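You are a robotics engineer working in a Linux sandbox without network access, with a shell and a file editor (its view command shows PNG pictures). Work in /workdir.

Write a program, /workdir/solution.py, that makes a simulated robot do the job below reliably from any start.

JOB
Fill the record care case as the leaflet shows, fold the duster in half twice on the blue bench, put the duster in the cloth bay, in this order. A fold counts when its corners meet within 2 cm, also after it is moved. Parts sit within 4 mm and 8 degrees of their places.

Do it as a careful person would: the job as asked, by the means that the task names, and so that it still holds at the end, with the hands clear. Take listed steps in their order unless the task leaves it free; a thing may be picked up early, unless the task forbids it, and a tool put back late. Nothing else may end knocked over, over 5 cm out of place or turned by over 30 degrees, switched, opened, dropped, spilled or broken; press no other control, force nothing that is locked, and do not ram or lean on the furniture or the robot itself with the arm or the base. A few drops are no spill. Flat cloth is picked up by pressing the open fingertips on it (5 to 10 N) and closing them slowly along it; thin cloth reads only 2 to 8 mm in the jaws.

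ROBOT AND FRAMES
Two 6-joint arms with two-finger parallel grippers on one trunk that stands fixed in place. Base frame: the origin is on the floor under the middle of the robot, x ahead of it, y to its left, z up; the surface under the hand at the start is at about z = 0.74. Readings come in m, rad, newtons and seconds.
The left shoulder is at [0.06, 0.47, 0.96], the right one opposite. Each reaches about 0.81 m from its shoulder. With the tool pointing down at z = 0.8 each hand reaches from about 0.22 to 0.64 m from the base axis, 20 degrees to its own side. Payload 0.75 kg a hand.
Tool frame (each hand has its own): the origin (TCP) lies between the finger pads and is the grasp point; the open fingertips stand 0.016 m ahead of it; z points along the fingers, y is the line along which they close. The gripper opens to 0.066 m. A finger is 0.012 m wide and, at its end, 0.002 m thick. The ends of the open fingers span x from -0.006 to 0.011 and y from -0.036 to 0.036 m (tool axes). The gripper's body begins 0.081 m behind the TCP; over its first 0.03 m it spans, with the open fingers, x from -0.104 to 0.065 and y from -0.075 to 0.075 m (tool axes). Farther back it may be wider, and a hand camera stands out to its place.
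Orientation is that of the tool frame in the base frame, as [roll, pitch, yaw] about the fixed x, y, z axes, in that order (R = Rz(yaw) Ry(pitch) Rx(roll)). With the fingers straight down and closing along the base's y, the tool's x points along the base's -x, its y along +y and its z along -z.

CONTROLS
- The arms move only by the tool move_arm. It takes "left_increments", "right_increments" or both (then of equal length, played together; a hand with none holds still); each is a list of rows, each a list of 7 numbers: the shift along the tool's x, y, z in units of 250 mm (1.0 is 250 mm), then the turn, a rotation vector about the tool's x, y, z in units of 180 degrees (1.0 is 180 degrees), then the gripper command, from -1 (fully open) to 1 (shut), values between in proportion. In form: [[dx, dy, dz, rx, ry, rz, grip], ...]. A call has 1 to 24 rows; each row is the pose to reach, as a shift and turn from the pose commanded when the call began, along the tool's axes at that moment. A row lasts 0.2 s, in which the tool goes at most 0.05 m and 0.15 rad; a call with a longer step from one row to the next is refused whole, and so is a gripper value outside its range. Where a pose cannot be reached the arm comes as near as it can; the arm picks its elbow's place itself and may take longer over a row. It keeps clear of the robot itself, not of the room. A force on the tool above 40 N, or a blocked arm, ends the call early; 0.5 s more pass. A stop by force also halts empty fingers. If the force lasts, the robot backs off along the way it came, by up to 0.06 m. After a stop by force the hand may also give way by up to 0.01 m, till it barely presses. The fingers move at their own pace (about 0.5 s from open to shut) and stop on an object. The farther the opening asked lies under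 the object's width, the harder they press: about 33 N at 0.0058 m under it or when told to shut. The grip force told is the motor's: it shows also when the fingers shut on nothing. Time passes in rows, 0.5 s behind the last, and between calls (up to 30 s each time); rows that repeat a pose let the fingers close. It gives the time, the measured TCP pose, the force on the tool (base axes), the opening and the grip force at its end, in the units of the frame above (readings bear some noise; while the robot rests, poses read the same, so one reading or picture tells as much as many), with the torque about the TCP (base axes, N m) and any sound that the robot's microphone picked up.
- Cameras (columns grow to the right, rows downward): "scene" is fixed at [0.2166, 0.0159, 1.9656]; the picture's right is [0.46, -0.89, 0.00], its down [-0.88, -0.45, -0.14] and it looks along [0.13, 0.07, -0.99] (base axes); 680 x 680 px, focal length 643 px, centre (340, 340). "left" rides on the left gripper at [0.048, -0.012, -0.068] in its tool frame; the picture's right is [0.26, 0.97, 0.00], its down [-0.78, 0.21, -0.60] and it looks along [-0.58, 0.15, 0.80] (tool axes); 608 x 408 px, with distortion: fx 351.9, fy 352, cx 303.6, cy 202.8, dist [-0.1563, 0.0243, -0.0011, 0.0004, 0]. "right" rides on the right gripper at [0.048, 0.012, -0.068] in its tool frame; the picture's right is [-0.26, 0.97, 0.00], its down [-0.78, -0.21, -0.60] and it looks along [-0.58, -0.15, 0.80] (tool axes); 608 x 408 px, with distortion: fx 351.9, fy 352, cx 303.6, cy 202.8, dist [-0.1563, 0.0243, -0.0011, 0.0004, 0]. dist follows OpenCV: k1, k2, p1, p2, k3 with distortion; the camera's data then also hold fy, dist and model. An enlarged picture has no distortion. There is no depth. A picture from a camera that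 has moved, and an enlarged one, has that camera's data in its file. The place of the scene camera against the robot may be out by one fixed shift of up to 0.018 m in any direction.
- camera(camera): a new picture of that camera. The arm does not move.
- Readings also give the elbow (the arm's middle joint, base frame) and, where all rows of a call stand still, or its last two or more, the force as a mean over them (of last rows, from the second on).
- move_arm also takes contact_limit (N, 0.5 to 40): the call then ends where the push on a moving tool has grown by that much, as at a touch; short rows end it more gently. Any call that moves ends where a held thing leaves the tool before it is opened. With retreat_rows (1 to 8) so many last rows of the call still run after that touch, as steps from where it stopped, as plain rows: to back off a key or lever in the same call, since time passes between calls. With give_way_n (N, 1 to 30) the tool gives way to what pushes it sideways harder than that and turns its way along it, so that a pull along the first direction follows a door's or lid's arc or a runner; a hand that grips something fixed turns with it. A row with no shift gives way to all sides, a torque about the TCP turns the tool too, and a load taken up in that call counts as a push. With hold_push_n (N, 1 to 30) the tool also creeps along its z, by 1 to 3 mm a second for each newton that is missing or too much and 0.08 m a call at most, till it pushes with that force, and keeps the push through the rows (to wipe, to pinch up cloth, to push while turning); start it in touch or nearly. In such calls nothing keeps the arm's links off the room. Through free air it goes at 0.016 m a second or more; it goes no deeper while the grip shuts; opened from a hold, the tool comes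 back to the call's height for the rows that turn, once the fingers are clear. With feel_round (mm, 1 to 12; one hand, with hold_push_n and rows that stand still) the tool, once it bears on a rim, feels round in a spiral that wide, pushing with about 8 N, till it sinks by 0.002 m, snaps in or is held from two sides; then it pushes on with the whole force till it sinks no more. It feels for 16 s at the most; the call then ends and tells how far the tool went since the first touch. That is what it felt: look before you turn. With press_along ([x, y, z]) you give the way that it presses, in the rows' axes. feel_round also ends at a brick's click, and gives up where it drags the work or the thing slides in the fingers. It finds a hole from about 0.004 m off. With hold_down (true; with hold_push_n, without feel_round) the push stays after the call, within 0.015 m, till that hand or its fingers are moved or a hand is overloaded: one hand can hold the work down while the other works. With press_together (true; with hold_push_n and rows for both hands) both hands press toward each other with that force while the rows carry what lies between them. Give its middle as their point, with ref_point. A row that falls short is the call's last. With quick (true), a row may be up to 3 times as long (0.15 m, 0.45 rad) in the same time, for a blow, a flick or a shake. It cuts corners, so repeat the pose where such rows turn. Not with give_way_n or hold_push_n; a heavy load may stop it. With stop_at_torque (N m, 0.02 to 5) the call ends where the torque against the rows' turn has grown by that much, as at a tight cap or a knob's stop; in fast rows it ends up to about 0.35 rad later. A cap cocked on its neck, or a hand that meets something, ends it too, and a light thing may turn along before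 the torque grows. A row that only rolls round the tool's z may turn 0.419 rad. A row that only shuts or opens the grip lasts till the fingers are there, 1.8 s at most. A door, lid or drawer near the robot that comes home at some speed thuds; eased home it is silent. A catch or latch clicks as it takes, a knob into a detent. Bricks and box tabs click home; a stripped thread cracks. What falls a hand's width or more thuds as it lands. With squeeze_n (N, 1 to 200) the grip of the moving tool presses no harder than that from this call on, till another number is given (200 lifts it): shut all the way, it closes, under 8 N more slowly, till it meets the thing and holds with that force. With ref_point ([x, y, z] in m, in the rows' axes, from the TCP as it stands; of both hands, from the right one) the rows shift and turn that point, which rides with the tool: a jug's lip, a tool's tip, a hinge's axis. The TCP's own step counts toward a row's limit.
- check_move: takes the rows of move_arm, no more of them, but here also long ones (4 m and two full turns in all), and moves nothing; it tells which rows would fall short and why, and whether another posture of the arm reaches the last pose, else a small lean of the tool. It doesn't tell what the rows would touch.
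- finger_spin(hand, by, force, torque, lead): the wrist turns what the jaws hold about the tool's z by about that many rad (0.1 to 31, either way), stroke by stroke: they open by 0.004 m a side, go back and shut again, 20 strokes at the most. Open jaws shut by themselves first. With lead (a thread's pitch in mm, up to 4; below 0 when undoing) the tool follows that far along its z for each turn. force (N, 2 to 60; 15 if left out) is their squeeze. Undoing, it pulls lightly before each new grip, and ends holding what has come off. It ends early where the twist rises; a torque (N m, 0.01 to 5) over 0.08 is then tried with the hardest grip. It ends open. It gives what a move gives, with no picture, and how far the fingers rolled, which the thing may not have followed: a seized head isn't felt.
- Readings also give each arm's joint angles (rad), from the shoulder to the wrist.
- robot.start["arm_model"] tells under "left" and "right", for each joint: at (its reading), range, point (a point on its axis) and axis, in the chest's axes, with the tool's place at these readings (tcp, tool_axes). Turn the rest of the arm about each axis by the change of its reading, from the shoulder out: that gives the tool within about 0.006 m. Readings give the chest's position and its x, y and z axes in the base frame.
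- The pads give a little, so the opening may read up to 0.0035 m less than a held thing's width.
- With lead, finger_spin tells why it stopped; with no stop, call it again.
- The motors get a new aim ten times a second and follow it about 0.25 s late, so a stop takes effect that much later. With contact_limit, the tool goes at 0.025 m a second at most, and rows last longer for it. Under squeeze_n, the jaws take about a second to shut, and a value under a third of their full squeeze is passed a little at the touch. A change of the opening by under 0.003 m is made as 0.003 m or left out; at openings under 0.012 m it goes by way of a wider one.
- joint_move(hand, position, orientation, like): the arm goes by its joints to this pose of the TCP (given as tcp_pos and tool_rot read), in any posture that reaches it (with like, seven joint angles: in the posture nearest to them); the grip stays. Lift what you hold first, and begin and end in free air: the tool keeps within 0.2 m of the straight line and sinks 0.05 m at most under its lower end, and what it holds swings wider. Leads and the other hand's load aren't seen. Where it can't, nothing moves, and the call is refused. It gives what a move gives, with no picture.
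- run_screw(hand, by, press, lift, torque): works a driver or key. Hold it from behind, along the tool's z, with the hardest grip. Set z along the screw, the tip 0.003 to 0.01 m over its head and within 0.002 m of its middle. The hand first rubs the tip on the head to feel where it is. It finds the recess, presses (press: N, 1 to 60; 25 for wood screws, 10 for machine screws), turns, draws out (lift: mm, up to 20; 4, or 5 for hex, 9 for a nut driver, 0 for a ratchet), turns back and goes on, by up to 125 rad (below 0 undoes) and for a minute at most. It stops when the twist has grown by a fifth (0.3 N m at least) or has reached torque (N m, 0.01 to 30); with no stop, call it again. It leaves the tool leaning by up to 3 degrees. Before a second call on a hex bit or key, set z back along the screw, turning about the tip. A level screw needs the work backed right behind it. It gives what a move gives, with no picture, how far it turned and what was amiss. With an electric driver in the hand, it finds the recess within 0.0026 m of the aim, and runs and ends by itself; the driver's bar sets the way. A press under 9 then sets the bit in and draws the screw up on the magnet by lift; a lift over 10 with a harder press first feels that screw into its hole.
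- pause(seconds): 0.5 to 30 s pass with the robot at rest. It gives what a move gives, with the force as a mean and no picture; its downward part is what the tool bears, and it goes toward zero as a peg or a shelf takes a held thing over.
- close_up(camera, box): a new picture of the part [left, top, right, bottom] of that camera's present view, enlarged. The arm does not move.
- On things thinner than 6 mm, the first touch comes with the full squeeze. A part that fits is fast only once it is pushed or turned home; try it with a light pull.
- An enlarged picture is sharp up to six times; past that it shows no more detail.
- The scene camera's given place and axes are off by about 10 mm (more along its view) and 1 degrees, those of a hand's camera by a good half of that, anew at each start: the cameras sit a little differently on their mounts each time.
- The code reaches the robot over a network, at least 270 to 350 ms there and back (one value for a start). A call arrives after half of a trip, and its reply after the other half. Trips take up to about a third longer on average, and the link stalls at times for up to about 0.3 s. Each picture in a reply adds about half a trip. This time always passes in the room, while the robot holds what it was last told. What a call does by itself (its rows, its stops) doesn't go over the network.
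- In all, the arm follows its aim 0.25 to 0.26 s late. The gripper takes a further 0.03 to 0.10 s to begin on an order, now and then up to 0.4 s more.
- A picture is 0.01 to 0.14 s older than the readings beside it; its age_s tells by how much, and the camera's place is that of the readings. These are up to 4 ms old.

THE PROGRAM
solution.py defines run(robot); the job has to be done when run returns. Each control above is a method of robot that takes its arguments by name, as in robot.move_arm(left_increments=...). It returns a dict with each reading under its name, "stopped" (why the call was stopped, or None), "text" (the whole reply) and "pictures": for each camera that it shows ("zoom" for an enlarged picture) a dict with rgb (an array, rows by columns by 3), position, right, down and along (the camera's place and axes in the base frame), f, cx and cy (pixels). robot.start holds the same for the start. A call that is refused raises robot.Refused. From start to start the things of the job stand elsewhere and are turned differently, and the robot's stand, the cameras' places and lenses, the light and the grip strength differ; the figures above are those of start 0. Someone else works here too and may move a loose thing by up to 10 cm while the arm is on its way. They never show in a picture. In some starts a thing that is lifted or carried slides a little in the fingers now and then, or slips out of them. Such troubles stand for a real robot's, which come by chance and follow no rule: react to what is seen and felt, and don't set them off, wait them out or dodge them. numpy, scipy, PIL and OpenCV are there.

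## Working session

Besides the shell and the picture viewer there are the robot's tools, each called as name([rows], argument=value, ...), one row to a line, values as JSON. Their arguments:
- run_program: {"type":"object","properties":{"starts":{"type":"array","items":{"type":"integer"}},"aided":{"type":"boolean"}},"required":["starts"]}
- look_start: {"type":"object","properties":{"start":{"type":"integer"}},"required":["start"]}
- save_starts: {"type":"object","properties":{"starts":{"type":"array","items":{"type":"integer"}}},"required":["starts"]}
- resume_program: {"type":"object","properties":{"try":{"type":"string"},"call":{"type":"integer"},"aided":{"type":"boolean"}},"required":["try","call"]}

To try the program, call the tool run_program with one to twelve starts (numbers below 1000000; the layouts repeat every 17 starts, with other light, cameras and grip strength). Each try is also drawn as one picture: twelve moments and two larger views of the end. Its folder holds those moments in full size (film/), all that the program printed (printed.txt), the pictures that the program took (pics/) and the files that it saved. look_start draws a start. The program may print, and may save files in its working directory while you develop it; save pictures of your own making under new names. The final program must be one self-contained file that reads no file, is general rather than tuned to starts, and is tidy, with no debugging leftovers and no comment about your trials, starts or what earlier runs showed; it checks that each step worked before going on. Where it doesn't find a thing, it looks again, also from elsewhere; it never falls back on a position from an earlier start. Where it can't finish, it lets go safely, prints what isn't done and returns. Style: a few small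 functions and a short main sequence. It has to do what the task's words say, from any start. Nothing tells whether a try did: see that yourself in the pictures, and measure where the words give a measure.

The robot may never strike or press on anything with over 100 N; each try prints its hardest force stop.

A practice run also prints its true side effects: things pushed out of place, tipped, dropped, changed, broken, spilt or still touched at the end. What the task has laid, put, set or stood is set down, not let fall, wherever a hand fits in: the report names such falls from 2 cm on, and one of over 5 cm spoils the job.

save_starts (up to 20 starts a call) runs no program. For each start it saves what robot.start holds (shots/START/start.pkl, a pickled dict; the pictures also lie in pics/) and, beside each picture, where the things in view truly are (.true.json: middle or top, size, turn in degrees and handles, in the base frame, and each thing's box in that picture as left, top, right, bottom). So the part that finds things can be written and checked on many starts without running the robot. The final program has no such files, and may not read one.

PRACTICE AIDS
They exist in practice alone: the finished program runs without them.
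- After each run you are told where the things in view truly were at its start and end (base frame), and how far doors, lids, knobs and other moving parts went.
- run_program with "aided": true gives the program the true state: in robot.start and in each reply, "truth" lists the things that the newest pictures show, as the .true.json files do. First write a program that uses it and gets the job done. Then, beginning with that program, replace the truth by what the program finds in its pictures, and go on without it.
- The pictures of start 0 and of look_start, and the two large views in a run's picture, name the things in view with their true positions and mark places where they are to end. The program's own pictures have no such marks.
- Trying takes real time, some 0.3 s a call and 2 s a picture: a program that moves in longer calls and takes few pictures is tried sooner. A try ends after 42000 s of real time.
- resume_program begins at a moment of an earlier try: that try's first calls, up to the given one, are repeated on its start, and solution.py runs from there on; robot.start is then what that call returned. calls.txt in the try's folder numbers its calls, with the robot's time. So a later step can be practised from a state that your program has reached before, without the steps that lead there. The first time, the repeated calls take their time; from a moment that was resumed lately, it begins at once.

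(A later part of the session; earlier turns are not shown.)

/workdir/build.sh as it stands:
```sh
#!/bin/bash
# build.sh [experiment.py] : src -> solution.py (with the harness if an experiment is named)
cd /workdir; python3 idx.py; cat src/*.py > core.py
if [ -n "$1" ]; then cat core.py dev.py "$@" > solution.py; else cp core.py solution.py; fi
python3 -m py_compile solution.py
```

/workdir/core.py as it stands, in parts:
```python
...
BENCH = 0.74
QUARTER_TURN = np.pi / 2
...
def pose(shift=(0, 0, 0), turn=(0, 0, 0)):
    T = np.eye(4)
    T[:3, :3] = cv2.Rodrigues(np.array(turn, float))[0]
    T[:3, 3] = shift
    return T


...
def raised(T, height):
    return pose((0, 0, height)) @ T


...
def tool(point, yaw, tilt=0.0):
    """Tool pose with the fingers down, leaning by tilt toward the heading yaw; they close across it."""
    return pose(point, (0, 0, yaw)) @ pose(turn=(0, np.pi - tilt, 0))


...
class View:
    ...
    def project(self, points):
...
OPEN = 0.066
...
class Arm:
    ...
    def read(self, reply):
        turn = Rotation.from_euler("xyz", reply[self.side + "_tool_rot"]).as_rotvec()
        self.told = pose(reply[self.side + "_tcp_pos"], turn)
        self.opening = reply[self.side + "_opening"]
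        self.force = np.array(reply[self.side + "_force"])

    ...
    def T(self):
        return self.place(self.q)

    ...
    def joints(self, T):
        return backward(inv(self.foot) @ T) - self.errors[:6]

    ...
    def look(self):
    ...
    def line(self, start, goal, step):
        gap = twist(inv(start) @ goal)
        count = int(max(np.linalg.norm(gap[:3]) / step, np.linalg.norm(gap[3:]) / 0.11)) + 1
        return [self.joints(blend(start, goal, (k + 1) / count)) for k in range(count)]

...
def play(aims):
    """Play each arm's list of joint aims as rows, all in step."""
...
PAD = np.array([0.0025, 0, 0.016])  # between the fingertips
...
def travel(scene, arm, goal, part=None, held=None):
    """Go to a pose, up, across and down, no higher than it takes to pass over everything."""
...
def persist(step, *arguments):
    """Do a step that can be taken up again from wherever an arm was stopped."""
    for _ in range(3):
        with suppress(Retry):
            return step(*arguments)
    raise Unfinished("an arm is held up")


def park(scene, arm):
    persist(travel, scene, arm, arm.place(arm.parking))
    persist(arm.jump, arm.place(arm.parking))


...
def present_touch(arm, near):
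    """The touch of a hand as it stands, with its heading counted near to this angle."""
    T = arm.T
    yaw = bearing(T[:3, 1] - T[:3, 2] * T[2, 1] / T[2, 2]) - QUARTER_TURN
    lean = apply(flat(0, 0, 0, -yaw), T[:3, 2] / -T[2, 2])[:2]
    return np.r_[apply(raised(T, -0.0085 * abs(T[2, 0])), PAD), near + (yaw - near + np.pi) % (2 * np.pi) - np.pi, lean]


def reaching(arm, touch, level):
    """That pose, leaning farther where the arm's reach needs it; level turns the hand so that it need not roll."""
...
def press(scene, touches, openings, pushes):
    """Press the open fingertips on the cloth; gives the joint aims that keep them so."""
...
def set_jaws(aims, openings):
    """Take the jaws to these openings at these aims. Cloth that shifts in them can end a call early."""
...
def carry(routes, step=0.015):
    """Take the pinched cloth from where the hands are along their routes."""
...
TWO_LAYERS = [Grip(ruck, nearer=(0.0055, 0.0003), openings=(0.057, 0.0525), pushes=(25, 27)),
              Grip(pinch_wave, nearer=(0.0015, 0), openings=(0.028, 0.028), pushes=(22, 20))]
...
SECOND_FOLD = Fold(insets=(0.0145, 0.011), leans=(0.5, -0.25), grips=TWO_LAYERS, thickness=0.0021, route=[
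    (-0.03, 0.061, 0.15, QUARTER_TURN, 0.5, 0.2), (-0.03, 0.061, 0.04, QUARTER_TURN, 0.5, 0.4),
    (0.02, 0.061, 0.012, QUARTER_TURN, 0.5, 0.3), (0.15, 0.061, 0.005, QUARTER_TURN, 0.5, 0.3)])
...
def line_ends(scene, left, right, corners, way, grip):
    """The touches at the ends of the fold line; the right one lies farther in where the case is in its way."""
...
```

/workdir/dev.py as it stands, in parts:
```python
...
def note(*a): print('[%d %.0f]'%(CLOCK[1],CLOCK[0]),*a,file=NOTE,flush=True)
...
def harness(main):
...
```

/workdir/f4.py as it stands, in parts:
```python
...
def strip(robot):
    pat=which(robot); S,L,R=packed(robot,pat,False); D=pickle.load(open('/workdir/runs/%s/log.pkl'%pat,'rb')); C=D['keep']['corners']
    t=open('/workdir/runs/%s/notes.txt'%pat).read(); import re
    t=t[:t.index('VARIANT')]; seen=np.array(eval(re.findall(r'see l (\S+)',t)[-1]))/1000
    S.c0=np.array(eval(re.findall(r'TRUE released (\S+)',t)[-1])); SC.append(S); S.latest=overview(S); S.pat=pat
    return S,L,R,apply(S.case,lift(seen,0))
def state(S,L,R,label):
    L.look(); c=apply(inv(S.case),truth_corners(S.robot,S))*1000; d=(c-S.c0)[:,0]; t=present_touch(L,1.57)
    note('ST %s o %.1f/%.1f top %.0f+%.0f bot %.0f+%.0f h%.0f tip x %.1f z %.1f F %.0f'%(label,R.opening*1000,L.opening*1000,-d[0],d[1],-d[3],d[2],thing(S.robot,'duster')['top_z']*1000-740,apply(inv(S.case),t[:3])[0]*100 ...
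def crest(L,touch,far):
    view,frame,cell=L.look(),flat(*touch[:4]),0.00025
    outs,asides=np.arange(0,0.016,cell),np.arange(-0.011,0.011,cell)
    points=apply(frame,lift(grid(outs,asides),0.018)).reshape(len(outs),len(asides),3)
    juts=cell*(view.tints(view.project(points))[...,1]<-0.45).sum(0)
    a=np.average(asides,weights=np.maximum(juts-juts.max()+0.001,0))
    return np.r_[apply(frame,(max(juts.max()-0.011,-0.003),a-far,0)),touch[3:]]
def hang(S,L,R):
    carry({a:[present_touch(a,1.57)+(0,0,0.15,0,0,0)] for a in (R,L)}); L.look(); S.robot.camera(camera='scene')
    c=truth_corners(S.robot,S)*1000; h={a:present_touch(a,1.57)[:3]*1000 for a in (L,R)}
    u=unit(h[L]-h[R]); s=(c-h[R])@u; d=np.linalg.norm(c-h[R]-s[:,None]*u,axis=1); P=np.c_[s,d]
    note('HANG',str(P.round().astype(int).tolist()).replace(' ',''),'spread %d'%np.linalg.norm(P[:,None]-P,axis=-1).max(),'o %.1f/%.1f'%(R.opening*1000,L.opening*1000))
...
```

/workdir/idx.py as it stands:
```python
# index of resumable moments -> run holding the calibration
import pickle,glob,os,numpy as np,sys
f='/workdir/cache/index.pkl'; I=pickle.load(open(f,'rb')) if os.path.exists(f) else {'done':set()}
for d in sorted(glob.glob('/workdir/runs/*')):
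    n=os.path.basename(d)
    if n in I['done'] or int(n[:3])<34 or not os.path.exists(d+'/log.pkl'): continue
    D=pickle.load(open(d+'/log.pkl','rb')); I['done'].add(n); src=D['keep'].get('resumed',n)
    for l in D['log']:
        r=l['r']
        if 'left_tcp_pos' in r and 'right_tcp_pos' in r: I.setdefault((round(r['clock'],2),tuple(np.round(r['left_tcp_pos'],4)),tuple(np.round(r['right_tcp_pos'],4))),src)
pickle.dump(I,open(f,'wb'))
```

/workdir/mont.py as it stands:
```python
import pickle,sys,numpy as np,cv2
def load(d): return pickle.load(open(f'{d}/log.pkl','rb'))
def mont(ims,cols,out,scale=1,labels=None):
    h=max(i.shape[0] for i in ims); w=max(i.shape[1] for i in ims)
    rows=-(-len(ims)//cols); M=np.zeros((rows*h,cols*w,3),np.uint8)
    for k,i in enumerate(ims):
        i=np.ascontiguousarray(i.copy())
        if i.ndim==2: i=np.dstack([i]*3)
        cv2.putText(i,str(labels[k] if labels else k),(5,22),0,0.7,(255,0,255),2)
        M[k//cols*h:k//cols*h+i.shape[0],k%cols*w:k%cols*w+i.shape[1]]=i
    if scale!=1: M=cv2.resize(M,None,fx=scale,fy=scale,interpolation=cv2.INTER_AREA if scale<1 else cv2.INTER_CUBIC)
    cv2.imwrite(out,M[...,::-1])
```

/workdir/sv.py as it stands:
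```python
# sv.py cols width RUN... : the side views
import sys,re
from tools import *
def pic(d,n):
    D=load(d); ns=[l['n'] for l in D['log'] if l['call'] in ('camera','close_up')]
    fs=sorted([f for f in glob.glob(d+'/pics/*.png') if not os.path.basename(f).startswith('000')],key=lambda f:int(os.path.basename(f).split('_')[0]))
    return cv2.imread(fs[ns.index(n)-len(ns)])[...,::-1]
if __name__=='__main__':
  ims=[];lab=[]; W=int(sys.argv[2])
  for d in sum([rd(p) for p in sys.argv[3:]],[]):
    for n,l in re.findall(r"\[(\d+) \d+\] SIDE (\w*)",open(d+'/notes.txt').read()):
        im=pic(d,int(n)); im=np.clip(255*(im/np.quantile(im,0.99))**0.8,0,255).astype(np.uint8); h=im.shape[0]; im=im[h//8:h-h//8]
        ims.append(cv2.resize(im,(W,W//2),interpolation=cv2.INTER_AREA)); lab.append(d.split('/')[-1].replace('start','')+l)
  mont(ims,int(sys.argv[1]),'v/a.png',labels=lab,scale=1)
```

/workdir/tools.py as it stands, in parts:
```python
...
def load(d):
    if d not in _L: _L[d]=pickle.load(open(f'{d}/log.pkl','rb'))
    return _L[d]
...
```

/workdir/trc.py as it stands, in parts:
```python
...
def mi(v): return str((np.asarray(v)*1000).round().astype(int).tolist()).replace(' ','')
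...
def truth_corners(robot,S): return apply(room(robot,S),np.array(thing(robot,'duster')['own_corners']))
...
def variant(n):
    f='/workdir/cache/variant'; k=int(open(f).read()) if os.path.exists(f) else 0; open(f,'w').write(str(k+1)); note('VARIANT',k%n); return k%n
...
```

resume_program(try="179_start2041", call=375, aided=true)

```text
start 2041: the program ran to its end; ended at 965 s after 15 calls; force stops 0; side effects: rk cloth is still touched; picture: runs/193_start2041/film.png
truly, at the start (base frame, m): wash bottle middle [0.651, -0.145, 0.788], turned -109.0 degrees; stylus fluid bottle middle [0.596, -0.24, 0.771], turned -86.0 degrees; stylus brush middle [0.539, -0.373, 0.761], turned -102.0 degrees; record weight middle [0.619, -0.073, 0.762], turned -94.0 degrees; single adapter middle [0.542, -0.129, 0.754], turned -108.0 degrees; bubble level middle [0.643, -0.209, 0.753], turned -93.0 degrees; record brush middle [0.581, 0.018, 0.755], turned -45.0 degrees; spare stylus pod middle [0.547, -0.258, 0.756], turned -78.0 degrees; duster middle [0.47, 0.271, 0.742], its own corners [[0.301, 0.39, 0.741], [0.341, 0.115, 0.741], [0.637, 0.146, 0.741], [0.594, 0.438, 0.741]], 98% lying open; blue bench top [0.625, 0.1, 0.74], turned -90.0 degrees; cloth bay top [0.4, -0.071, 0.746], turned -90.0 degrees; record care case middle [0.4, -0.155, 0.755], turned -90.0 degrees
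truly, at the end (base frame, m): wash bottle middle [0.467, -0.2, 0.794], turned -154.0 degrees; stylus fluid bottle middle [0.467, -0.256, 0.777], turned -101.0 degrees; stylus brush middle [0.466, -0.308, 0.767], turned 16.0 degrees; record weight middle [0.401, -0.204, 0.768], turned -108.0 degrees; single adapter middle [0.4, -0.264, 0.76], turned -47.0 degrees; bubble level middle [0.401, -0.313, 0.759], turned 148.0 degrees; record brush middle [0.335, -0.225, 0.761], turned -90.0 degrees; spare stylus pod middle [0.335, -0.308, 0.762], turned -1.0 degrees; duster middle [0.434, 0.133, 0.835], its own corners [[0.44, 0.207, 0.766], [0.416, 0.209, 0.768], [0.421, 0.166, 0.741], [0.444, 0.155, 0.741]], 8% lying open; blue bench top [0.625, 0.1, 0.74], turned -90.0 degrees; cloth bay top [0.4, -0.071, 0.746], turned -90.0 degrees; record care case middle [0.4, -0.155, 0.755], turned -90.0 degrees; leaflet middle [0.796, -0.077, 0.873], turned -91.0 degrees
```

resume_program(try="179_start2041", call=375, aided=true)

```text
start 2041: the program ran to its end; ended at 965 s after 15 calls; force stops 0; side effects: rk cloth is still touched; picture: runs/194_start2041/film.png
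truly, at the start (base frame, m): wash bottle middle [0.651, -0.145, 0.788], turned -109.0 degrees; stylus fluid bottle middle [0.596, -0.24, 0.771], turned -86.0 degrees; stylus brush middle [0.539, -0.373, 0.761], turned -102.0 degrees; record weight middle [0.619, -0.073, 0.762], turned -94.0 degrees; single adapter middle [0.542, -0.129, 0.754], turned -108.0 degrees; bubble level middle [0.643, -0.209, 0.753], turned -93.0 degrees; record brush middle [0.581, 0.018, 0.755], turned -45.0 degrees; spare stylus pod middle [0.547, -0.258, 0.756], turned -78.0 degrees; duster middle [0.47, 0.271, 0.742], its own corners [[0.301, 0.39, 0.741], [0.341, 0.115, 0.741], [0.637, 0.146, 0.741], [0.594, 0.438, 0.741]], 98% lying open; blue bench top [0.625, 0.1, 0.74], turned -90.0 degrees; cloth bay top [0.4, -0.071, 0.746], turned -90.0 degrees; record care case middle [0.4, -0.155, 0.755], turned -90.0 degrees
truly, at the end (base frame, m): wash bottle middle [0.467, -0.2, 0.794], turned -154.0 degrees; stylus fluid bottle middle [0.467, -0.256, 0.777], turned -101.0 degrees; stylus brush middle [0.466, -0.308, 0.767], turned 16.0 degrees; record weight middle [0.401, -0.204, 0.768], turned -108.0 degrees; single adapter middle [0.4, -0.264, 0.76], turned -47.0 degrees; bubble level middle [0.401, -0.313, 0.759], turned 148.0 degrees; record brush middle [0.335, -0.225, 0.761], turned -90.0 degrees; spare stylus pod middle [0.335, -0.308, 0.762], turned -1.0 degrees; duster middle [0.436, 0.133, 0.834], its own corners [[0.439, 0.204, 0.764], [0.416, 0.207, 0.767], [0.415, 0.154, 0.741], [0.435, 0.16, 0.741]], 8% lying open; blue bench top [0.625, 0.1, 0.74], turned -90.0 degrees; cloth bay top [0.4, -0.071, 0.746], turned -90.0 degrees; record care case middle [0.4, -0.155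, 0.755], turned -90.0 degrees; leaflet middle [0.796, -0.077, 0.873], turned -91.0 degrees
```

```bash
cd /workdir; grep -hE " V |ST shut|ST dragged|HANG" runs/189_*/notes.txt runs/19[0-4]_*/notes.txt | cut -c1-200
```

```text
[3 0] V {'creep': 0.016, 'steps': 3}
[13 956] ST shut o 1.9/2.3 top 8+31 bot 8+26 h18 tip x 11.3 z 1.9 F 27
[18 962] HANG [[125,136],[127,131],[29,167],[29,165]] spread 105 o 1.9/2.1
[3 0] V {'creep': -0.016, 'steps': 3}
[13 956] ST shut o 3.2/2.5 top 23+16 bot 20+14 h17 tip x -6.3 z 2.0 F 22
[18 962] HANG [[128,135],[127,133],[17,164],[48,168]] spread 114 o 2.3/2.1
[3 0] V {'inset': -0.005}
[10 956] ST shut o 3.4/4.6 top 15+21 bot 12+19 h18 tip x 1.3 z 1.2 F 26
[15 963] HANG [[122,133],[125,132],[84,161],[77,161]] spread 56 o 3.2/1.3
[3 0] V {'F': 6}
[10 956] ST shut o 6.7/2.3 top 14+23 bot 14+20 h18 tip x 3.6 z 2.0 F 13
[15 963] HANG [[123,135],[123,132],[15,175],[6,176]] spread 124 o 1.7/2.1
[3 0] V {'far': -0.003}
[10 956] ST shut o 3.4/3.4 top 19+19 bot 18+17 h19 tip x -0.9 z 2.0 F 27
[15 963] HANG [[124,134],[127,132],[86,161],[73,162]] spread 61 o 3.2/1.7
[3 0] V {'far': 0.003}
[10 956] ST shut o 3.4/2.5 top 16+20 bot 16+19 h19 tip x 3.5 z 1.7 F 28
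[15 963] HANG [[123,135],[126,132],[75,162],[81,161]] spread 59 o 3.2/2.1
```

```bash
cd /workdir && ls runs/181_start2041/pics | tail -12; python3 - <<'E'
from tools import *
import glob
ims=[]
for r in ('180_start2041','181_start2041'):
    fs=sorted([f for f in glob.glob('runs/%s/pics/*.png'%r)],key=lambda f:int(os.path.basename(f).split('_')[0]))[-2:]
    a=cv2.imread(fs[0])[::-1,::-1,::-1]; b=cv2.imread(fs[1])[::-1,::-1,::-1]; print(a.shape,b.shape)
    h,w=b.shape[:2]; b=b[h//5:h*4//5,w//5:w*4//5]; b=(255*(b/255.)**0.55).astype(np.uint8)
    ims+=[cv2.resize(a,(760,510)),cv2.resize(b,(760,510),interpolation=cv2.INTER_CUBIC)]
mont(ims,2,'v/a.png',scale=1)
E
```

```text
459_left.json
459_left.png
460_right.json
460_right.png
461_scene.json
461_scene.png
465_left.json
465_left.png
466_zoom.json
466_zoom.png
(408, 608, 3) (410, 608, 3)
(408, 608, 3) (410, 608, 3)
```

View /workdir/v/a.png

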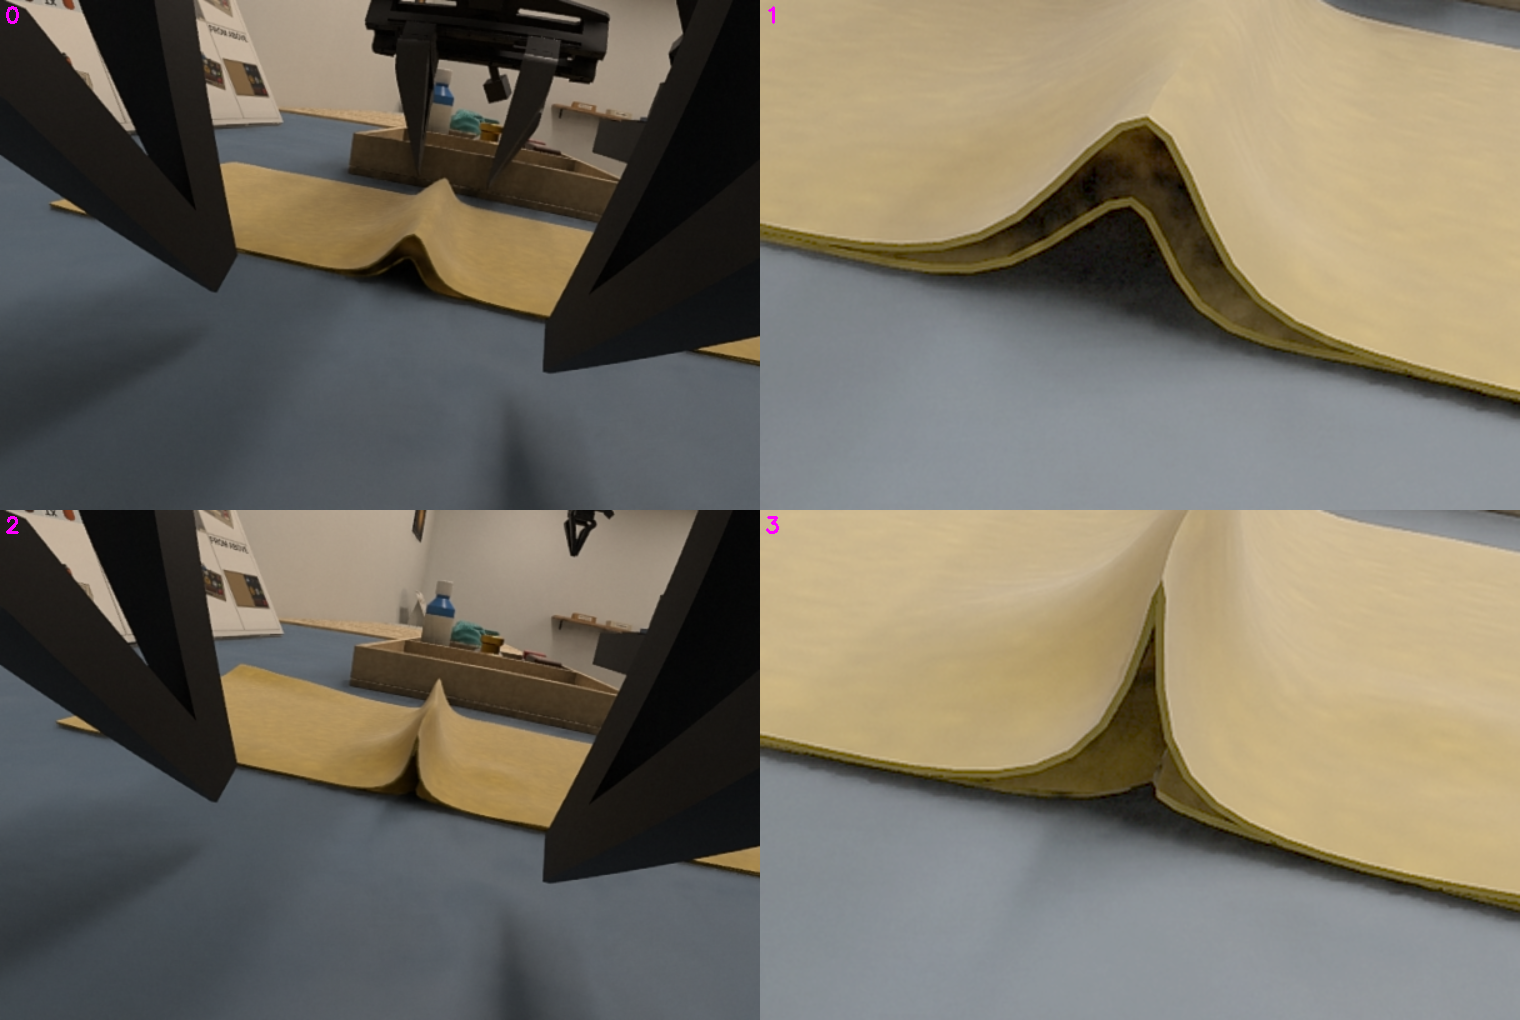

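```bash
cd /workdir && grep -nE "PEEK|released|see l|RETRY" runs/179_start2041/notes.txt | cut -c1-110 | sed -n 4,14p; python3 - <<'E'
from sv import *
d='runs/179_start2041'; D=load(d)
print([(l['n'],l['call'],l.get('args',l.get('kw',{})).get('camera')) for l in D['log'] if l['call'] in ('camera','close_up') and 364<l['n']<412])
E
```

```text
218:[315 798] see l [[-123,232],[173,225],[186,522],[-109,532]] spans [[297,295],[301,297]] off [[-1,-1],[1,1]
223:[352 884] TRUE released [[180,375,2],[-118,368,2],[-117,370,1],[182,371,1]] d [298 297   5   2 300 299] to
224:[359 902] see l [[-115,222],[186,225],[183,375],[-118,371]] spans [[300,300],[148,150]] off [[-3,0],[0,-3]
229:[374 933] PEEK held [('r', 40.1, 28), ('l', 34.2, 33)] far [170,373] [3,-3] near [-107,370] [1,2] 0.757
230:[379 938] PEEK wave [('r', 40.7, -2), ('l', 37.0, -1)] far [172,371] [2,-3] near [-109,369] [0,2] 0.759
233:[392 959] PEEK shut [('r', 3.4, -2), ('l', 1.7, -1)] far [163,374] [4,-5] near [-98,368] [-2,0] 0.765
234:[392 959] RETRY cloth Retry('the left jaws have missed a layer, or hold a lump') [0.0017, 0.0034]
235:[404 989] TRUE released [[165,373,2],[-100,366,2],[-103,367,1],[169,369,1]] d [265 268   6   3 269 272] to
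236:[411 1007] see l [[-98,219],[171,223],[169,373],[-102,367]] spans [[269,271],[148,150]] off [[-4,0],[2,-1]
239:[427 1053] TRUE released [[192,371,2],[-101,364,2],[-100,365,1],[195,367,1]] d [293 292   5   2 296 295] t
240:[434 1071] see l [[-101,216],[197,223],[197,370],[-101,365]] spans [[299,297],[149,147]] off [[-5,1],[0,-1
[(372, 'camera', 'scene'), (373, 'camera', 'right'), (374, 'camera', 'left'), (376, 'camera', 'scene'), (377, 'camera', 'scene'), (378, 'camera', 'right'), (379, 'camera', 'left'), (380, 'camera', 'left'), (383, 'camera', 'scene'), (388, 'close_up', 'right'), (389, 'close_up', 'left'), (390, 'camera', 'scene'), (391, 'camera', 'right'), (392, 'camera', 'left'), (404, 'close_up', 'scene'), (405, 'camera', 'scene'), (408, 'camera', 'left')]
```

```bash
cd /workdir && cat > t90.py <<'E'
from sv import *
ims=[];lab=[]
for r in sys.argv[1:]:
    d='runs/'+r; D=load(d); t=open(d+'/notes.txt').read()
    ns=[int(re.findall(r"\[(\d+) \d+\] PEEK "+k,t)[0]) for k in ('held','wave','shut')]
    for n in ns:
        im=pic(d,n)[0:260,170:520]; ims.append(cv2.resize((255*(im/255.)**0.75).astype(np.uint8),(490,364),interpolation=cv2.INTER_CUBIC)); lab.append(r[9:]+' %d'%n)
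mont(ims,3,'v/a.png',labels=lab,scale=1)
E
python3 t90.py 179_start2041 179_start223 179_start222
```

```text
(no output)
```

View /workdir/v/a.png

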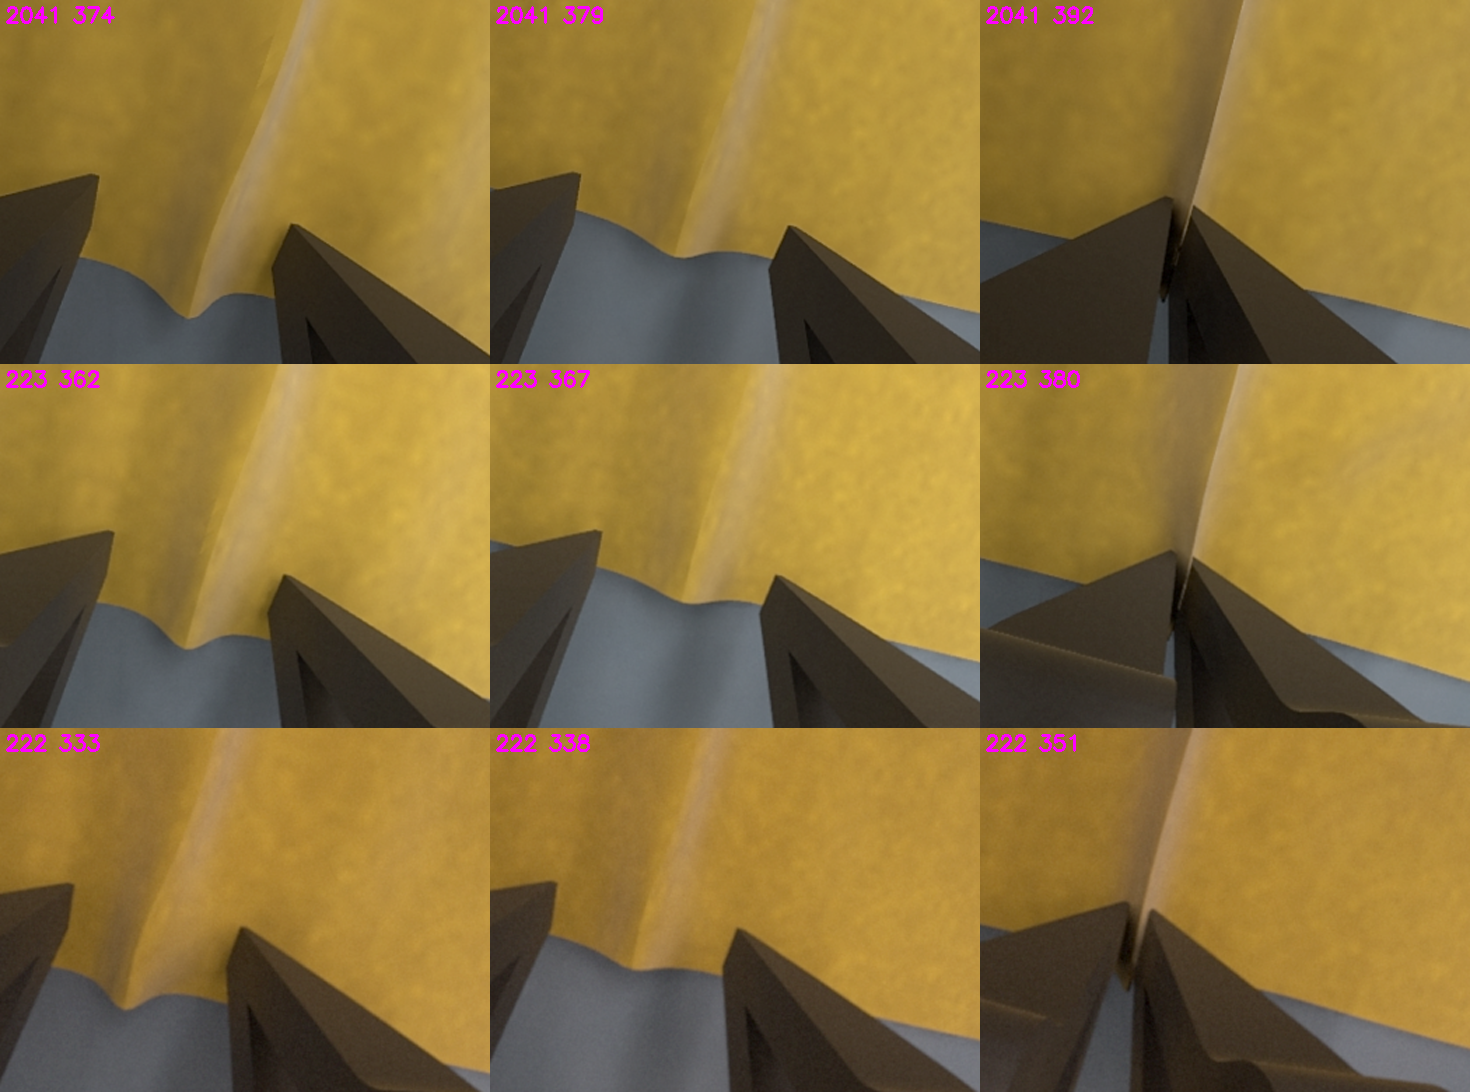

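```bash
cd /workdir && cat > t91.py <<'E'
import sys,glob,re,numpy as np
R=[]
for r in sys.argv[1:]:
  for d in sorted(glob.glob('runs/%s_*'%r)):
    t=open(d+'/notes.txt').read()
    if 'VARIANT' not in t or 'PEEK shut' not in t: continue
    b=t[:t.index('VARIANT')]; m=re.findall(r'TRUE released (\S+) d .*? top (\S+)',b)[-1]; s=np.array(eval(m[0])); top=float(m[1])*1000-740
    a=t[t.index('PEEK shut'):]; o=[x[1] for x in eval(re.findall(r'PEEK shut (\[.*?\]) far',a)[0])]
    res=max(map(int,re.findall(r'TRUE released \S+ d \[(.*?)\]',a)[0].split()))
    R.append((int(r),int(d.split('start')[1]),*(s[3]-s[0])[:2],*(s[2]-s[1])[:2],top,s[0,0]-s[1,0],s[0,1]-s[1,1],*o,res))
R=np.array(R); np.set_printoptions(linewidth=200,suppress=True,precision=2)
sk=(R[:,2]+R[:,4])/2; dy=(R[:,3]+R[:,5])/2; tw=R[:,5]-R[:,3]; bad=R[:,-1]>19
print(len(R),bad.sum(),'skew',sk.mean(),sk.std(),'dy',dy.mean(),dy.std())
print(np.corrcoef([sk,tw,dy,R[:,3],R[:,5],R[:,6],R[:,7],R[:,8],R[:,2]-R[:,4],bad]))
print(R[bad])
for lo in range(-5,4): m=(np.floor(sk+0.25)==lo); print(lo,m.sum(),bad[m].sum(),R[m,-2].mean().round(1) if m.any() else '')
for lo in range(-6,6): m=(np.floor(dy+0.25)==lo); m.any() and print('dy',lo,m.sum(),bad[m].sum(),R[m,-2].mean().round(1))
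for s in np.unique(R[:,1]):
    m=R[:,1]==s
    if m.sum()>2: print(int(s),sk[m])
E
python3 t91.py 163 164 165 169 170 175 176 179
```

```text
95 11 skew -0.6526315789473685 1.3670438413840018 dy -1.1578947368421053 1.0960771147831008
[[ 1.    0.9   0.7  -0.51  0.88 -0.62  0.27  0.11 -0.25  0.18]
 [ 0.9   1.    0.71 -0.64  0.94 -0.68  0.35  0.   -0.28  0.14]
 [ 0.7   0.71  1.    0.09  0.9  -0.76  0.21  0.1  -0.25  0.05]
 [-0.51 -0.64  0.09  1.   -0.34  0.13 -0.25  0.11  0.12 -0.14]
 [ 0.88  0.94  0.9  -0.34  1.   -0.77  0.31  0.05 -0.29  0.11]
 [-0.62 -0.68 -0.76  0.13 -0.77  1.   -0.24 -0.01  0.3   0.02]
 [ 0.27  0.35  0.21 -0.25  0.31 -0.24  1.   -0.25 -0.41  0.  ]
 [ 0.11  0.    0.1   0.11  0.05 -0.01 -0.25  1.    0.1  -0.18]
 [-0.25 -0.28 -0.25  0.12 -0.29  0.3  -0.41  0.1   1.    0.03]
 [ 0.18  0.14  0.05 -0.14  0.11  0.02  0.   -0.18  0.03  1.  ]]
[[ 163.  1840.     2.    -5.     1.     0.    10.   298.    -1.     4.1    9.6   97. ]
 [ 164.  1871.     1.    -1.     1.     3.     8.   299.     5.     3.5    2.    89. ]
 [ 165.  1905.     1.    -2.     1.     2.     8.   299.     1.     3.8    1.8  179. ]
 [ 169.   157.     0.    -2.     1.     3.     3.   299.    -6.     2.4    1.9  277. ]
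 [ 169.   215.     1.    -1.     0.     2.     8.   298.    -1.     2.5    3.    51. ]
 [ 170.  1905.     2.    -4.     1.     3.     9.   298.     0.     2.1    1.8  280. ]
 [ 170.  1962.    -1.    -1.    -2.    -2.    12.   298.     2.     2.7    2.   274. ]
 [ 176.  2013.    -3.     0.    -5.    -8.    16.   297.    -2.     2.1    2.   104. ]
 [ 179.  2041.     2.    -4.     1.     2.    10.   298.     7.     3.4    1.7  272. ]
 [ 179.  2042.    -2.    -1.    -2.    -2.    11.   296.     2.     2.2    4.1   39. ]
 [ 179.   223.     1.    -3.     0.    -1.    13.   298.     6.     2.     2.   266. ]]
-5 1 0 2.9
-4 3 1 2.8
-3 7 0 3.4
-2 21 2 3.3
-1 24 0 3.4
0 22 3 2.9
1 16 5 3.2
2 1 0 3.0
3 0 0 
dy -5 1 0 2.9
dy -4 3 1 3.3
dy -3 12 1 3.8
dy -2 24 3 3.2
dy -1 35 2 3.1
dy 0 19 3 3.0
dy 1 1 1 2.0
1840 [ 1.5  1.  -1.5  0.5]
1871 [ 1.  -0.5  1. ]
1905 [1.  1.5 0.5 0.5]
```

```bash
cd /workdir && cat > e87.py <<'E'
def trial(S,L,R,corners,first=False,pull=0,lean=None,w=0.028,F=20,inset=0,roll=0,yaw=0):
    t=line_ends(S,L,R,corners,SECOND_FOLD,TWO_LAYERS[1]); t[L]=crest(L,t[L],0.0003)+(0,-inset,0,yaw,0,roll)
    if lean is not None: t[L][4]=lean
    if first: t={L:t[L]}
    aims=press(S,t,[0.028,w][-len(t):],(22,F)[-len(t):])
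    way=L.joints(reaching(L,t[L]+(0,pull,0,0,0,0),True))-L.joints(reaching(L,t[L],True)); aims[L]=aims[L]+way
    for k in (0,1): set_jaws(aims,(0,0))
    carry({a:[present_touch(a,1.57)+(0,0,0.01,0,0,0)] for a in t},0.004); state(S,L,R,'END')
    if L.opening>0.0022 and not first: hang(S,L,R)
V=[dict(first=True),dict(lean=0.3),dict(lean=-0.8)]
def main(robot):
    S,L,R,corners=strip(robot); k=variant(len(V)); note('V',V[k])
    trial(S,L,R,corners,**V[k])
run=harness(main)
E
echo 0 > cache/variant; ./build.sh tr.py trc.py f4.py e87.py
```

```text
(no output)
```

resume_program(try="179_start2041", call=375, aided=true)

```text
start 2041: the program ran to its end; ended at 957 s after 10 calls; force stops 0; side effects: rk cloth is still touched; picture: runs/195_start2041/film.png
truly, at the start (base frame, m): wash bottle middle [0.651, -0.145, 0.788], turned -109.0 degrees; stylus fluid bottle middle [0.596, -0.24, 0.771], turned -86.0 degrees; stylus brush middle [0.539, -0.373, 0.761], turned -102.0 degrees; record weight middle [0.619, -0.073, 0.762], turned -94.0 degrees; single adapter middle [0.542, -0.129, 0.754], turned -108.0 degrees; bubble level middle [0.643, -0.209, 0.753], turned -93.0 degrees; record brush middle [0.581, 0.018, 0.755], turned -45.0 degrees; spare stylus pod middle [0.547, -0.258, 0.756], turned -78.0 degrees; duster middle [0.47, 0.271, 0.742], its own corners [[0.301, 0.39, 0.741], [0.341, 0.115, 0.741], [0.637, 0.146, 0.741], [0.594, 0.438, 0.741]], 98% lying open; blue bench top [0.625, 0.1, 0.74], turned -90.0 degrees; cloth bay top [0.4, -0.071, 0.746], turned -90.0 degrees; record care case middle [0.4, -0.155, 0.755], turned -90.0 degrees
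truly, at the end (base frame, m): wash bottle middle [0.467, -0.2, 0.794], turned -154.0 degrees; stylus fluid bottle middle [0.467, -0.256, 0.777], turned -101.0 degrees; stylus brush middle [0.466, -0.308, 0.767], turned 16.0 degrees; record weight middle [0.401, -0.204, 0.768], turned -108.0 degrees; single adapter middle [0.4, -0.264, 0.76], turned -47.0 degrees; bubble level middle [0.401, -0.313, 0.759], turned 148.0 degrees; record brush middle [0.335, -0.225, 0.761], turned -90.0 degrees; spare stylus pod middle [0.335, -0.308, 0.762], turned -1.0 degrees; duster middle [0.433, 0.15, 0.742], its own corners [[0.563, 0.228, 0.742], [0.304, 0.227, 0.742], [0.301, 0.227, 0.741], [0.566, 0.225, 0.741]], 48% lying open; blue bench top [0.625, 0.1, 0.74], turned -90.0 degrees; cloth bay top [0.4, -0.071, 0.746], turned -90.0 degrees; record care case middle [0.4, -0.155, 0.755], turned -90.0 degrees; leaflet middle [0.796, -0.077, 0.873], turned -91.0 degrees
```

resume_program(try="179_start2041", call=375, aided=true)

```text
start 2041: the program ran to its end; ended at 965 s after 15 calls; force stops 0; side effects: rk cloth is still touched; picture: runs/196_start2041/film.png
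truly, at the start (base frame, m): wash bottle middle [0.651, -0.145, 0.788], turned -109.0 degrees; stylus fluid bottle middle [0.596, -0.24, 0.771], turned -86.0 degrees; stylus brush middle [0.539, -0.373, 0.761], turned -102.0 degrees; record weight middle [0.619, -0.073, 0.762], turned -94.0 degrees; single adapter middle [0.542, -0.129, 0.754], turned -108.0 degrees; bubble level middle [0.643, -0.209, 0.753], turned -93.0 degrees; record brush middle [0.581, 0.018, 0.755], turned -45.0 degrees; spare stylus pod middle [0.547, -0.258, 0.756], turned -78.0 degrees; duster middle [0.47, 0.271, 0.742], its own corners [[0.301, 0.39, 0.741], [0.341, 0.115, 0.741], [0.637, 0.146, 0.741], [0.594, 0.438, 0.741]], 98% lying open; blue bench top [0.625, 0.1, 0.74], turned -90.0 degrees; cloth bay top [0.4, -0.071, 0.746], turned -90.0 degrees; record care case middle [0.4, -0.155, 0.755], turned -90.0 degrees
truly, at the end (base frame, m): wash bottle middle [0.467, -0.2, 0.794], turned -154.0 degrees; stylus fluid bottle middle [0.467, -0.256, 0.777], turned -101.0 degrees; stylus brush middle [0.466, -0.308, 0.767], turned 16.0 degrees; record weight middle [0.401, -0.204, 0.768], turned -108.0 degrees; single adapter middle [0.4, -0.264, 0.76], turned -47.0 degrees; bubble level middle [0.401, -0.313, 0.759], turned 148.0 degrees; record brush middle [0.335, -0.225, 0.761], turned -90.0 degrees; spare stylus pod middle [0.335, -0.308, 0.762], turned -1.0 degrees; duster middle [0.436, 0.134, 0.833], its own corners [[0.439, 0.209, 0.765], [0.418, 0.209, 0.766], [0.414, 0.168, 0.74], [0.444, 0.161, 0.741]], 9% lying open; blue bench top [0.625, 0.1, 0.74], turned -90.0 degrees; cloth bay top [0.4, -0.071, 0.746], turned -90.0 degrees; record care case middle [0.4, -0.155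, 0.755], turned -90.0 degrees; leaflet middle [0.796, -0.077, 0.873], turned -91.0 degrees
```

resume_program(try="179_start2041", call=375, aided=true)

```text
start 2041: the program ran to its end; ended at 961 s after 11 calls; force stops 0; side effects: rk cloth is still touched; picture: runs/197_start2041/film.png
truly, at the start (base frame, m): wash bottle middle [0.651, -0.145, 0.788], turned -109.0 degrees; stylus fluid bottle middle [0.596, -0.24, 0.771], turned -86.0 degrees; stylus brush middle [0.539, -0.373, 0.761], turned -102.0 degrees; record weight middle [0.619, -0.073, 0.762], turned -94.0 degrees; single adapter middle [0.542, -0.129, 0.754], turned -108.0 degrees; bubble level middle [0.643, -0.209, 0.753], turned -93.0 degrees; record brush middle [0.581, 0.018, 0.755], turned -45.0 degrees; spare stylus pod middle [0.547, -0.258, 0.756], turned -78.0 degrees; duster middle [0.47, 0.271, 0.742], its own corners [[0.301, 0.39, 0.741], [0.341, 0.115, 0.741], [0.637, 0.146, 0.741], [0.594, 0.438, 0.741]], 98% lying open; blue bench top [0.625, 0.1, 0.74], turned -90.0 degrees; cloth bay top [0.4, -0.071, 0.746], turned -90.0 degrees; record care case middle [0.4, -0.155, 0.755], turned -90.0 degrees
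truly, at the end (base frame, m): wash bottle middle [0.467, -0.2, 0.794], turned -154.0 degrees; stylus fluid bottle middle [0.467, -0.256, 0.777], turned -101.0 degrees; stylus brush middle [0.466, -0.308, 0.767], turned 16.0 degrees; record weight middle [0.401, -0.204, 0.768], turned -108.0 degrees; single adapter middle [0.4, -0.264, 0.76], turned -47.0 degrees; bubble level middle [0.401, -0.313, 0.759], turned 148.0 degrees; record brush middle [0.335, -0.225, 0.761], turned -90.0 degrees; spare stylus pod middle [0.335, -0.308, 0.762], turned -1.0 degrees; duster middle [0.435, 0.144, 0.743], its own corners [[0.566, 0.217, 0.742], [0.299, 0.208, 0.742], [0.298, 0.21, 0.741], [0.568, 0.214, 0.741]], 46% lying open; blue bench top [0.625, 0.1, 0.74], turned -90.0 degrees; record care case middle [0.4, -0.155, 0.755], turned -90.0 degrees; leaflet middle [0.796, -0.077, 0.873], turned -91.0 degrees
```

```bash
cd /workdir; grep -hE " V |ST END|HANG|rror" runs/19[5-7]_*/notes.txt | cut -c1-200
```

```text
[3 0] V {'first': True}
[10 956] ST END o 40.7/2.3 top 17+22 bot 16+18 h24 tip x 0.1 z 8.3 F -3
[3 0] V {'lean': 0.3}
[11 959] ST END o 3.2/2.3 top 16+17 bot 12+13 h27 tip x 0.0 z 9.7 F -1
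[15 964] HANG [[123,135],[124,135],[84,162],[76,161]] spread 55 o 3.2/2.3
[3 0] V {'lean': -0.8}
[11 960] ST END o 2.5/2.1 top 14+17 bot 14+15 h28 tip x 2.0 z 8.9 F -1
```

```bash
cd /workdir && cat > e87.py <<'E'
def side_look(S,L,point,label='',turn=0,tilt=0.6):
    L.grip=OPEN; T=tool(point+(-0.045*np.sin(turn),0.045*np.cos(turn),0.012),-QUARTER_TURN+turn,tilt)@pose(-PAD); travel(S,L,T); v=L.look()
    p=v.project(point+(0,0,0.008)); w=0.03*352/np.linalg.norm(point-v.T[:3,3])*1.15
    box=np.clip(np.r_[p-(w,w*0.67),p+(w,w*0.67)],0,[608,408,608,408]).round().astype(int).tolist(); S.robot.close_up(camera='left',box=box); note('SIDE',label,box)
def main(robot):
    S,L,R,corners=strip(robot); t=line_ends(S,L,R,corners,SECOND_FOLD,TWO_LAYERS[1]); t={L:crest(L,t[L],0.0003)}; park(S,R)
    for a,b in ((0.028,0.016),(0.018,0.005)):
        aims=press(S,t,[a],[20]); set_jaws(aims,[b]); set_jaws(aims,[b]); set_jaws(aims,[b+0.003]); persist(L.follow,L.line(L.T,raised(L.T,0.04),0.006)); state(S,L,R,'to%d'%(b*1000))
        c=truth_corners(robot,S)
        for turn in (0,0.8): side_look(S,L,np.r_[c[:2,:2].mean(0),BENCH],'to%d'%(b*1000),turn)
run=harness(main)
E
./build.sh tr.py trc.py f4.py e87.py
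```

```text
(no output)
```

resume_program(try="179_start2041", call=375, aided=true)

```text
start 2041: the program ran to its end; ended at 1013 s after 35 calls; force stops 0; side effects: none; picture: runs/198_start2041/film.png
truly, at the start (base frame, m): wash bottle middle [0.651, -0.145, 0.788], turned -109.0 degrees; stylus fluid bottle middle [0.596, -0.24, 0.771], turned -86.0 degrees; stylus brush middle [0.539, -0.373, 0.761], turned -102.0 degrees; record weight middle [0.619, -0.073, 0.762], turned -94.0 degrees; single adapter middle [0.542, -0.129, 0.754], turned -108.0 degrees; bubble level middle [0.643, -0.209, 0.753], turned -93.0 degrees; record brush middle [0.581, 0.018, 0.755], turned -45.0 degrees; spare stylus pod middle [0.547, -0.258, 0.756], turned -78.0 degrees; duster middle [0.47, 0.271, 0.742], its own corners [[0.301, 0.39, 0.741], [0.341, 0.115, 0.741], [0.637, 0.146, 0.741], [0.594, 0.438, 0.741]], 98% lying open; blue bench top [0.625, 0.1, 0.74], turned -90.0 degrees; cloth bay top [0.4, -0.071, 0.746], turned -90.0 degrees; record care case middle [0.4, -0.155, 0.755], turned -90.0 degrees
truly, at the end (base frame, m): wash bottle middle [0.467, -0.2, 0.794], turned -154.0 degrees; stylus fluid bottle middle [0.467, -0.256, 0.777], turned -101.0 degrees; stylus brush middle [0.466, -0.308, 0.767], turned 16.0 degrees; record weight middle [0.401, -0.204, 0.768], turned -108.0 degrees; single adapter middle [0.4, -0.264, 0.76], turned -47.0 degrees; bubble level middle [0.401, -0.313, 0.759], turned 148.0 degrees; record brush middle [0.335, -0.225, 0.761], turned -90.0 degrees; spare stylus pod middle [0.335, -0.308, 0.762], turned -1.0 degrees; duster middle [0.433, 0.149, 0.742], its own corners [[0.566, 0.226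, 0.742], [0.304, 0.228, 0.742], [0.297, 0.227, 0.741], [0.571, 0.222, 0.741]], 50% lying open; blue bench top [0.625, 0.1, 0.74], turned -90.0 degrees; cloth bay top [0.4, -0.071, 0.746], turned -90.0 degrees; record care case middle [0.4, -0.155, 0.755], turned -90.0 degrees; leaflet middle [0.796, -0.077, 0.873], turned -91.0 degrees
```

```bash
cd /workdir; grep -hE " ST |SIDE|rror" runs/198_*/notes.txt | cut -c1-200; sed -i 's/im=im\[h\/\/8:h-h\/\/8\]/im=im[h\/\/8:h-h\/\/8][::-1,::-1]/; s/\*\*0.8/**0.6/' sv.py; python3 sv.py 2 700 198
```

```text
[13 957] ST to16 o 40.7/19.2 top 11+9 bot 11+9 h18 tip x 1.3 z 40.8 F -2
[17 968] SIDE to16 [192, 145, 373, 267]
[20 973] SIDE to16 [189, 143, 370, 264]
[28 996] ST to5 o 40.7/8.2 top 14+22 bot 11+14 h24 tip x 2.1 z 40.8 F -1
[32 1006] SIDE to5 [190, 149, 371, 270]
[35 1012] SIDE to5 [187, 144, 371, 267]
```

View /workdir/v/a.png

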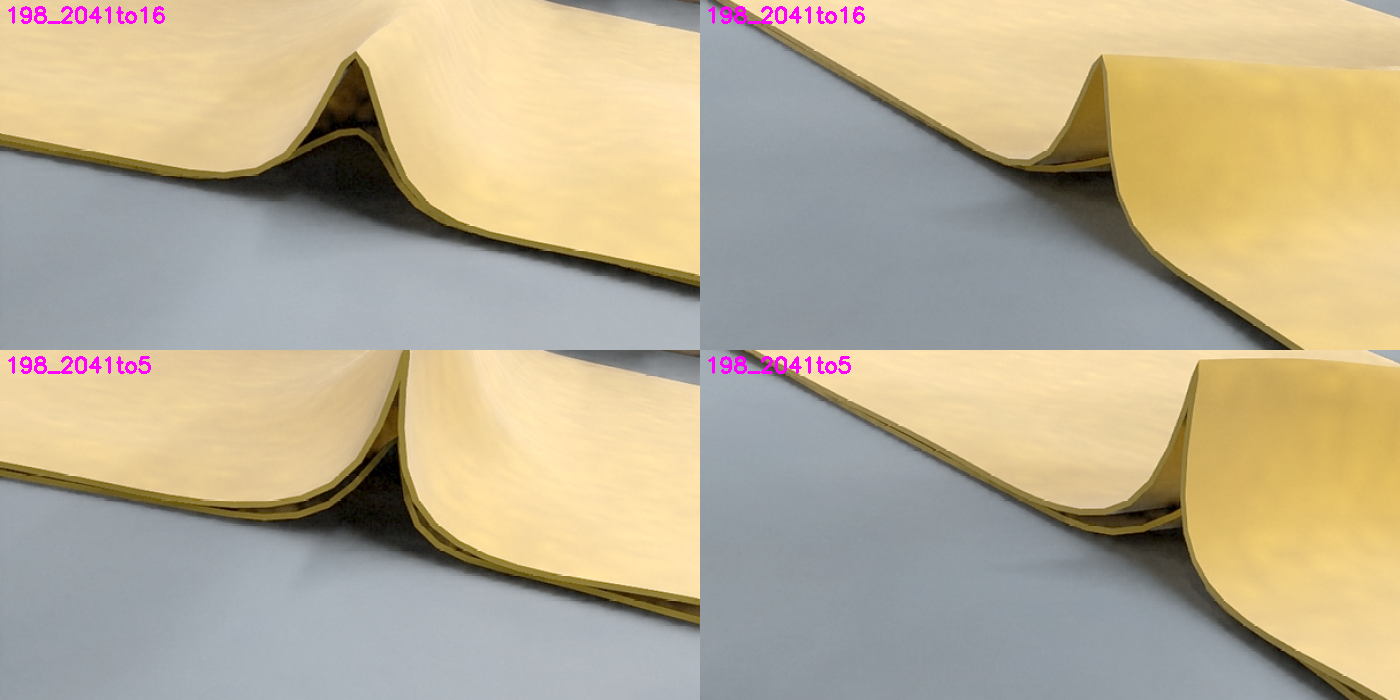

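```bash
cd /workdir && cp e87.py e87side.py && cat > e87.py <<'E'
def trial(S,L,R,corners,lin=0,rin=0,F=20):
    t=line_ends(S,L,R,corners,SECOND_FOLD,TWO_LAYERS[1]); t[L]=crest(L,t[L],0.0003)
    aims=press(S,t,[0.028,0.028],(22,F))
    way={a:a.joints(reaching(a,t[a]+(0,d,0,0,0,0),True))-a.joints(reaching(a,t[a],True)) for a,d in ((R,rin),(L,-lin))}
    b=[present_touch(a,1.57)[:3] for a in t]
    with suppress(Retry): play({a:[aims[a]+way[a]*s for s in (0.33,0.66,1,1)] for a in t})
    note('ST moved',[mi(present_touch(a,1.57)[:3]-p) for a,p in zip(t,b)],[a.force.round().tolist() for a in t]); aims={a:aims[a]+way[a] for a in t}
    for k in (0,1): set_jaws(aims,(0,0))
    carry({a:[present_touch(a,1.57)+(0,0,0.01,0,0,0)] for a in t},0.004); state(S,L,R,'END')
    if L.opening>0.0022: hang(S,L,R)
V=[dict(lin=0.014,F=12),dict(rin=0.014)]
def main(robot):
    S,L,R,corners=strip(robot); k=variant(len(V)); note('V',V[k])
    trial(S,L,R,corners,**V[k])
run=harness(main)
E
echo 0 > cache/variant; ./build.sh tr.py trc.py f4.py e87.py
```

```text
(no output)
```

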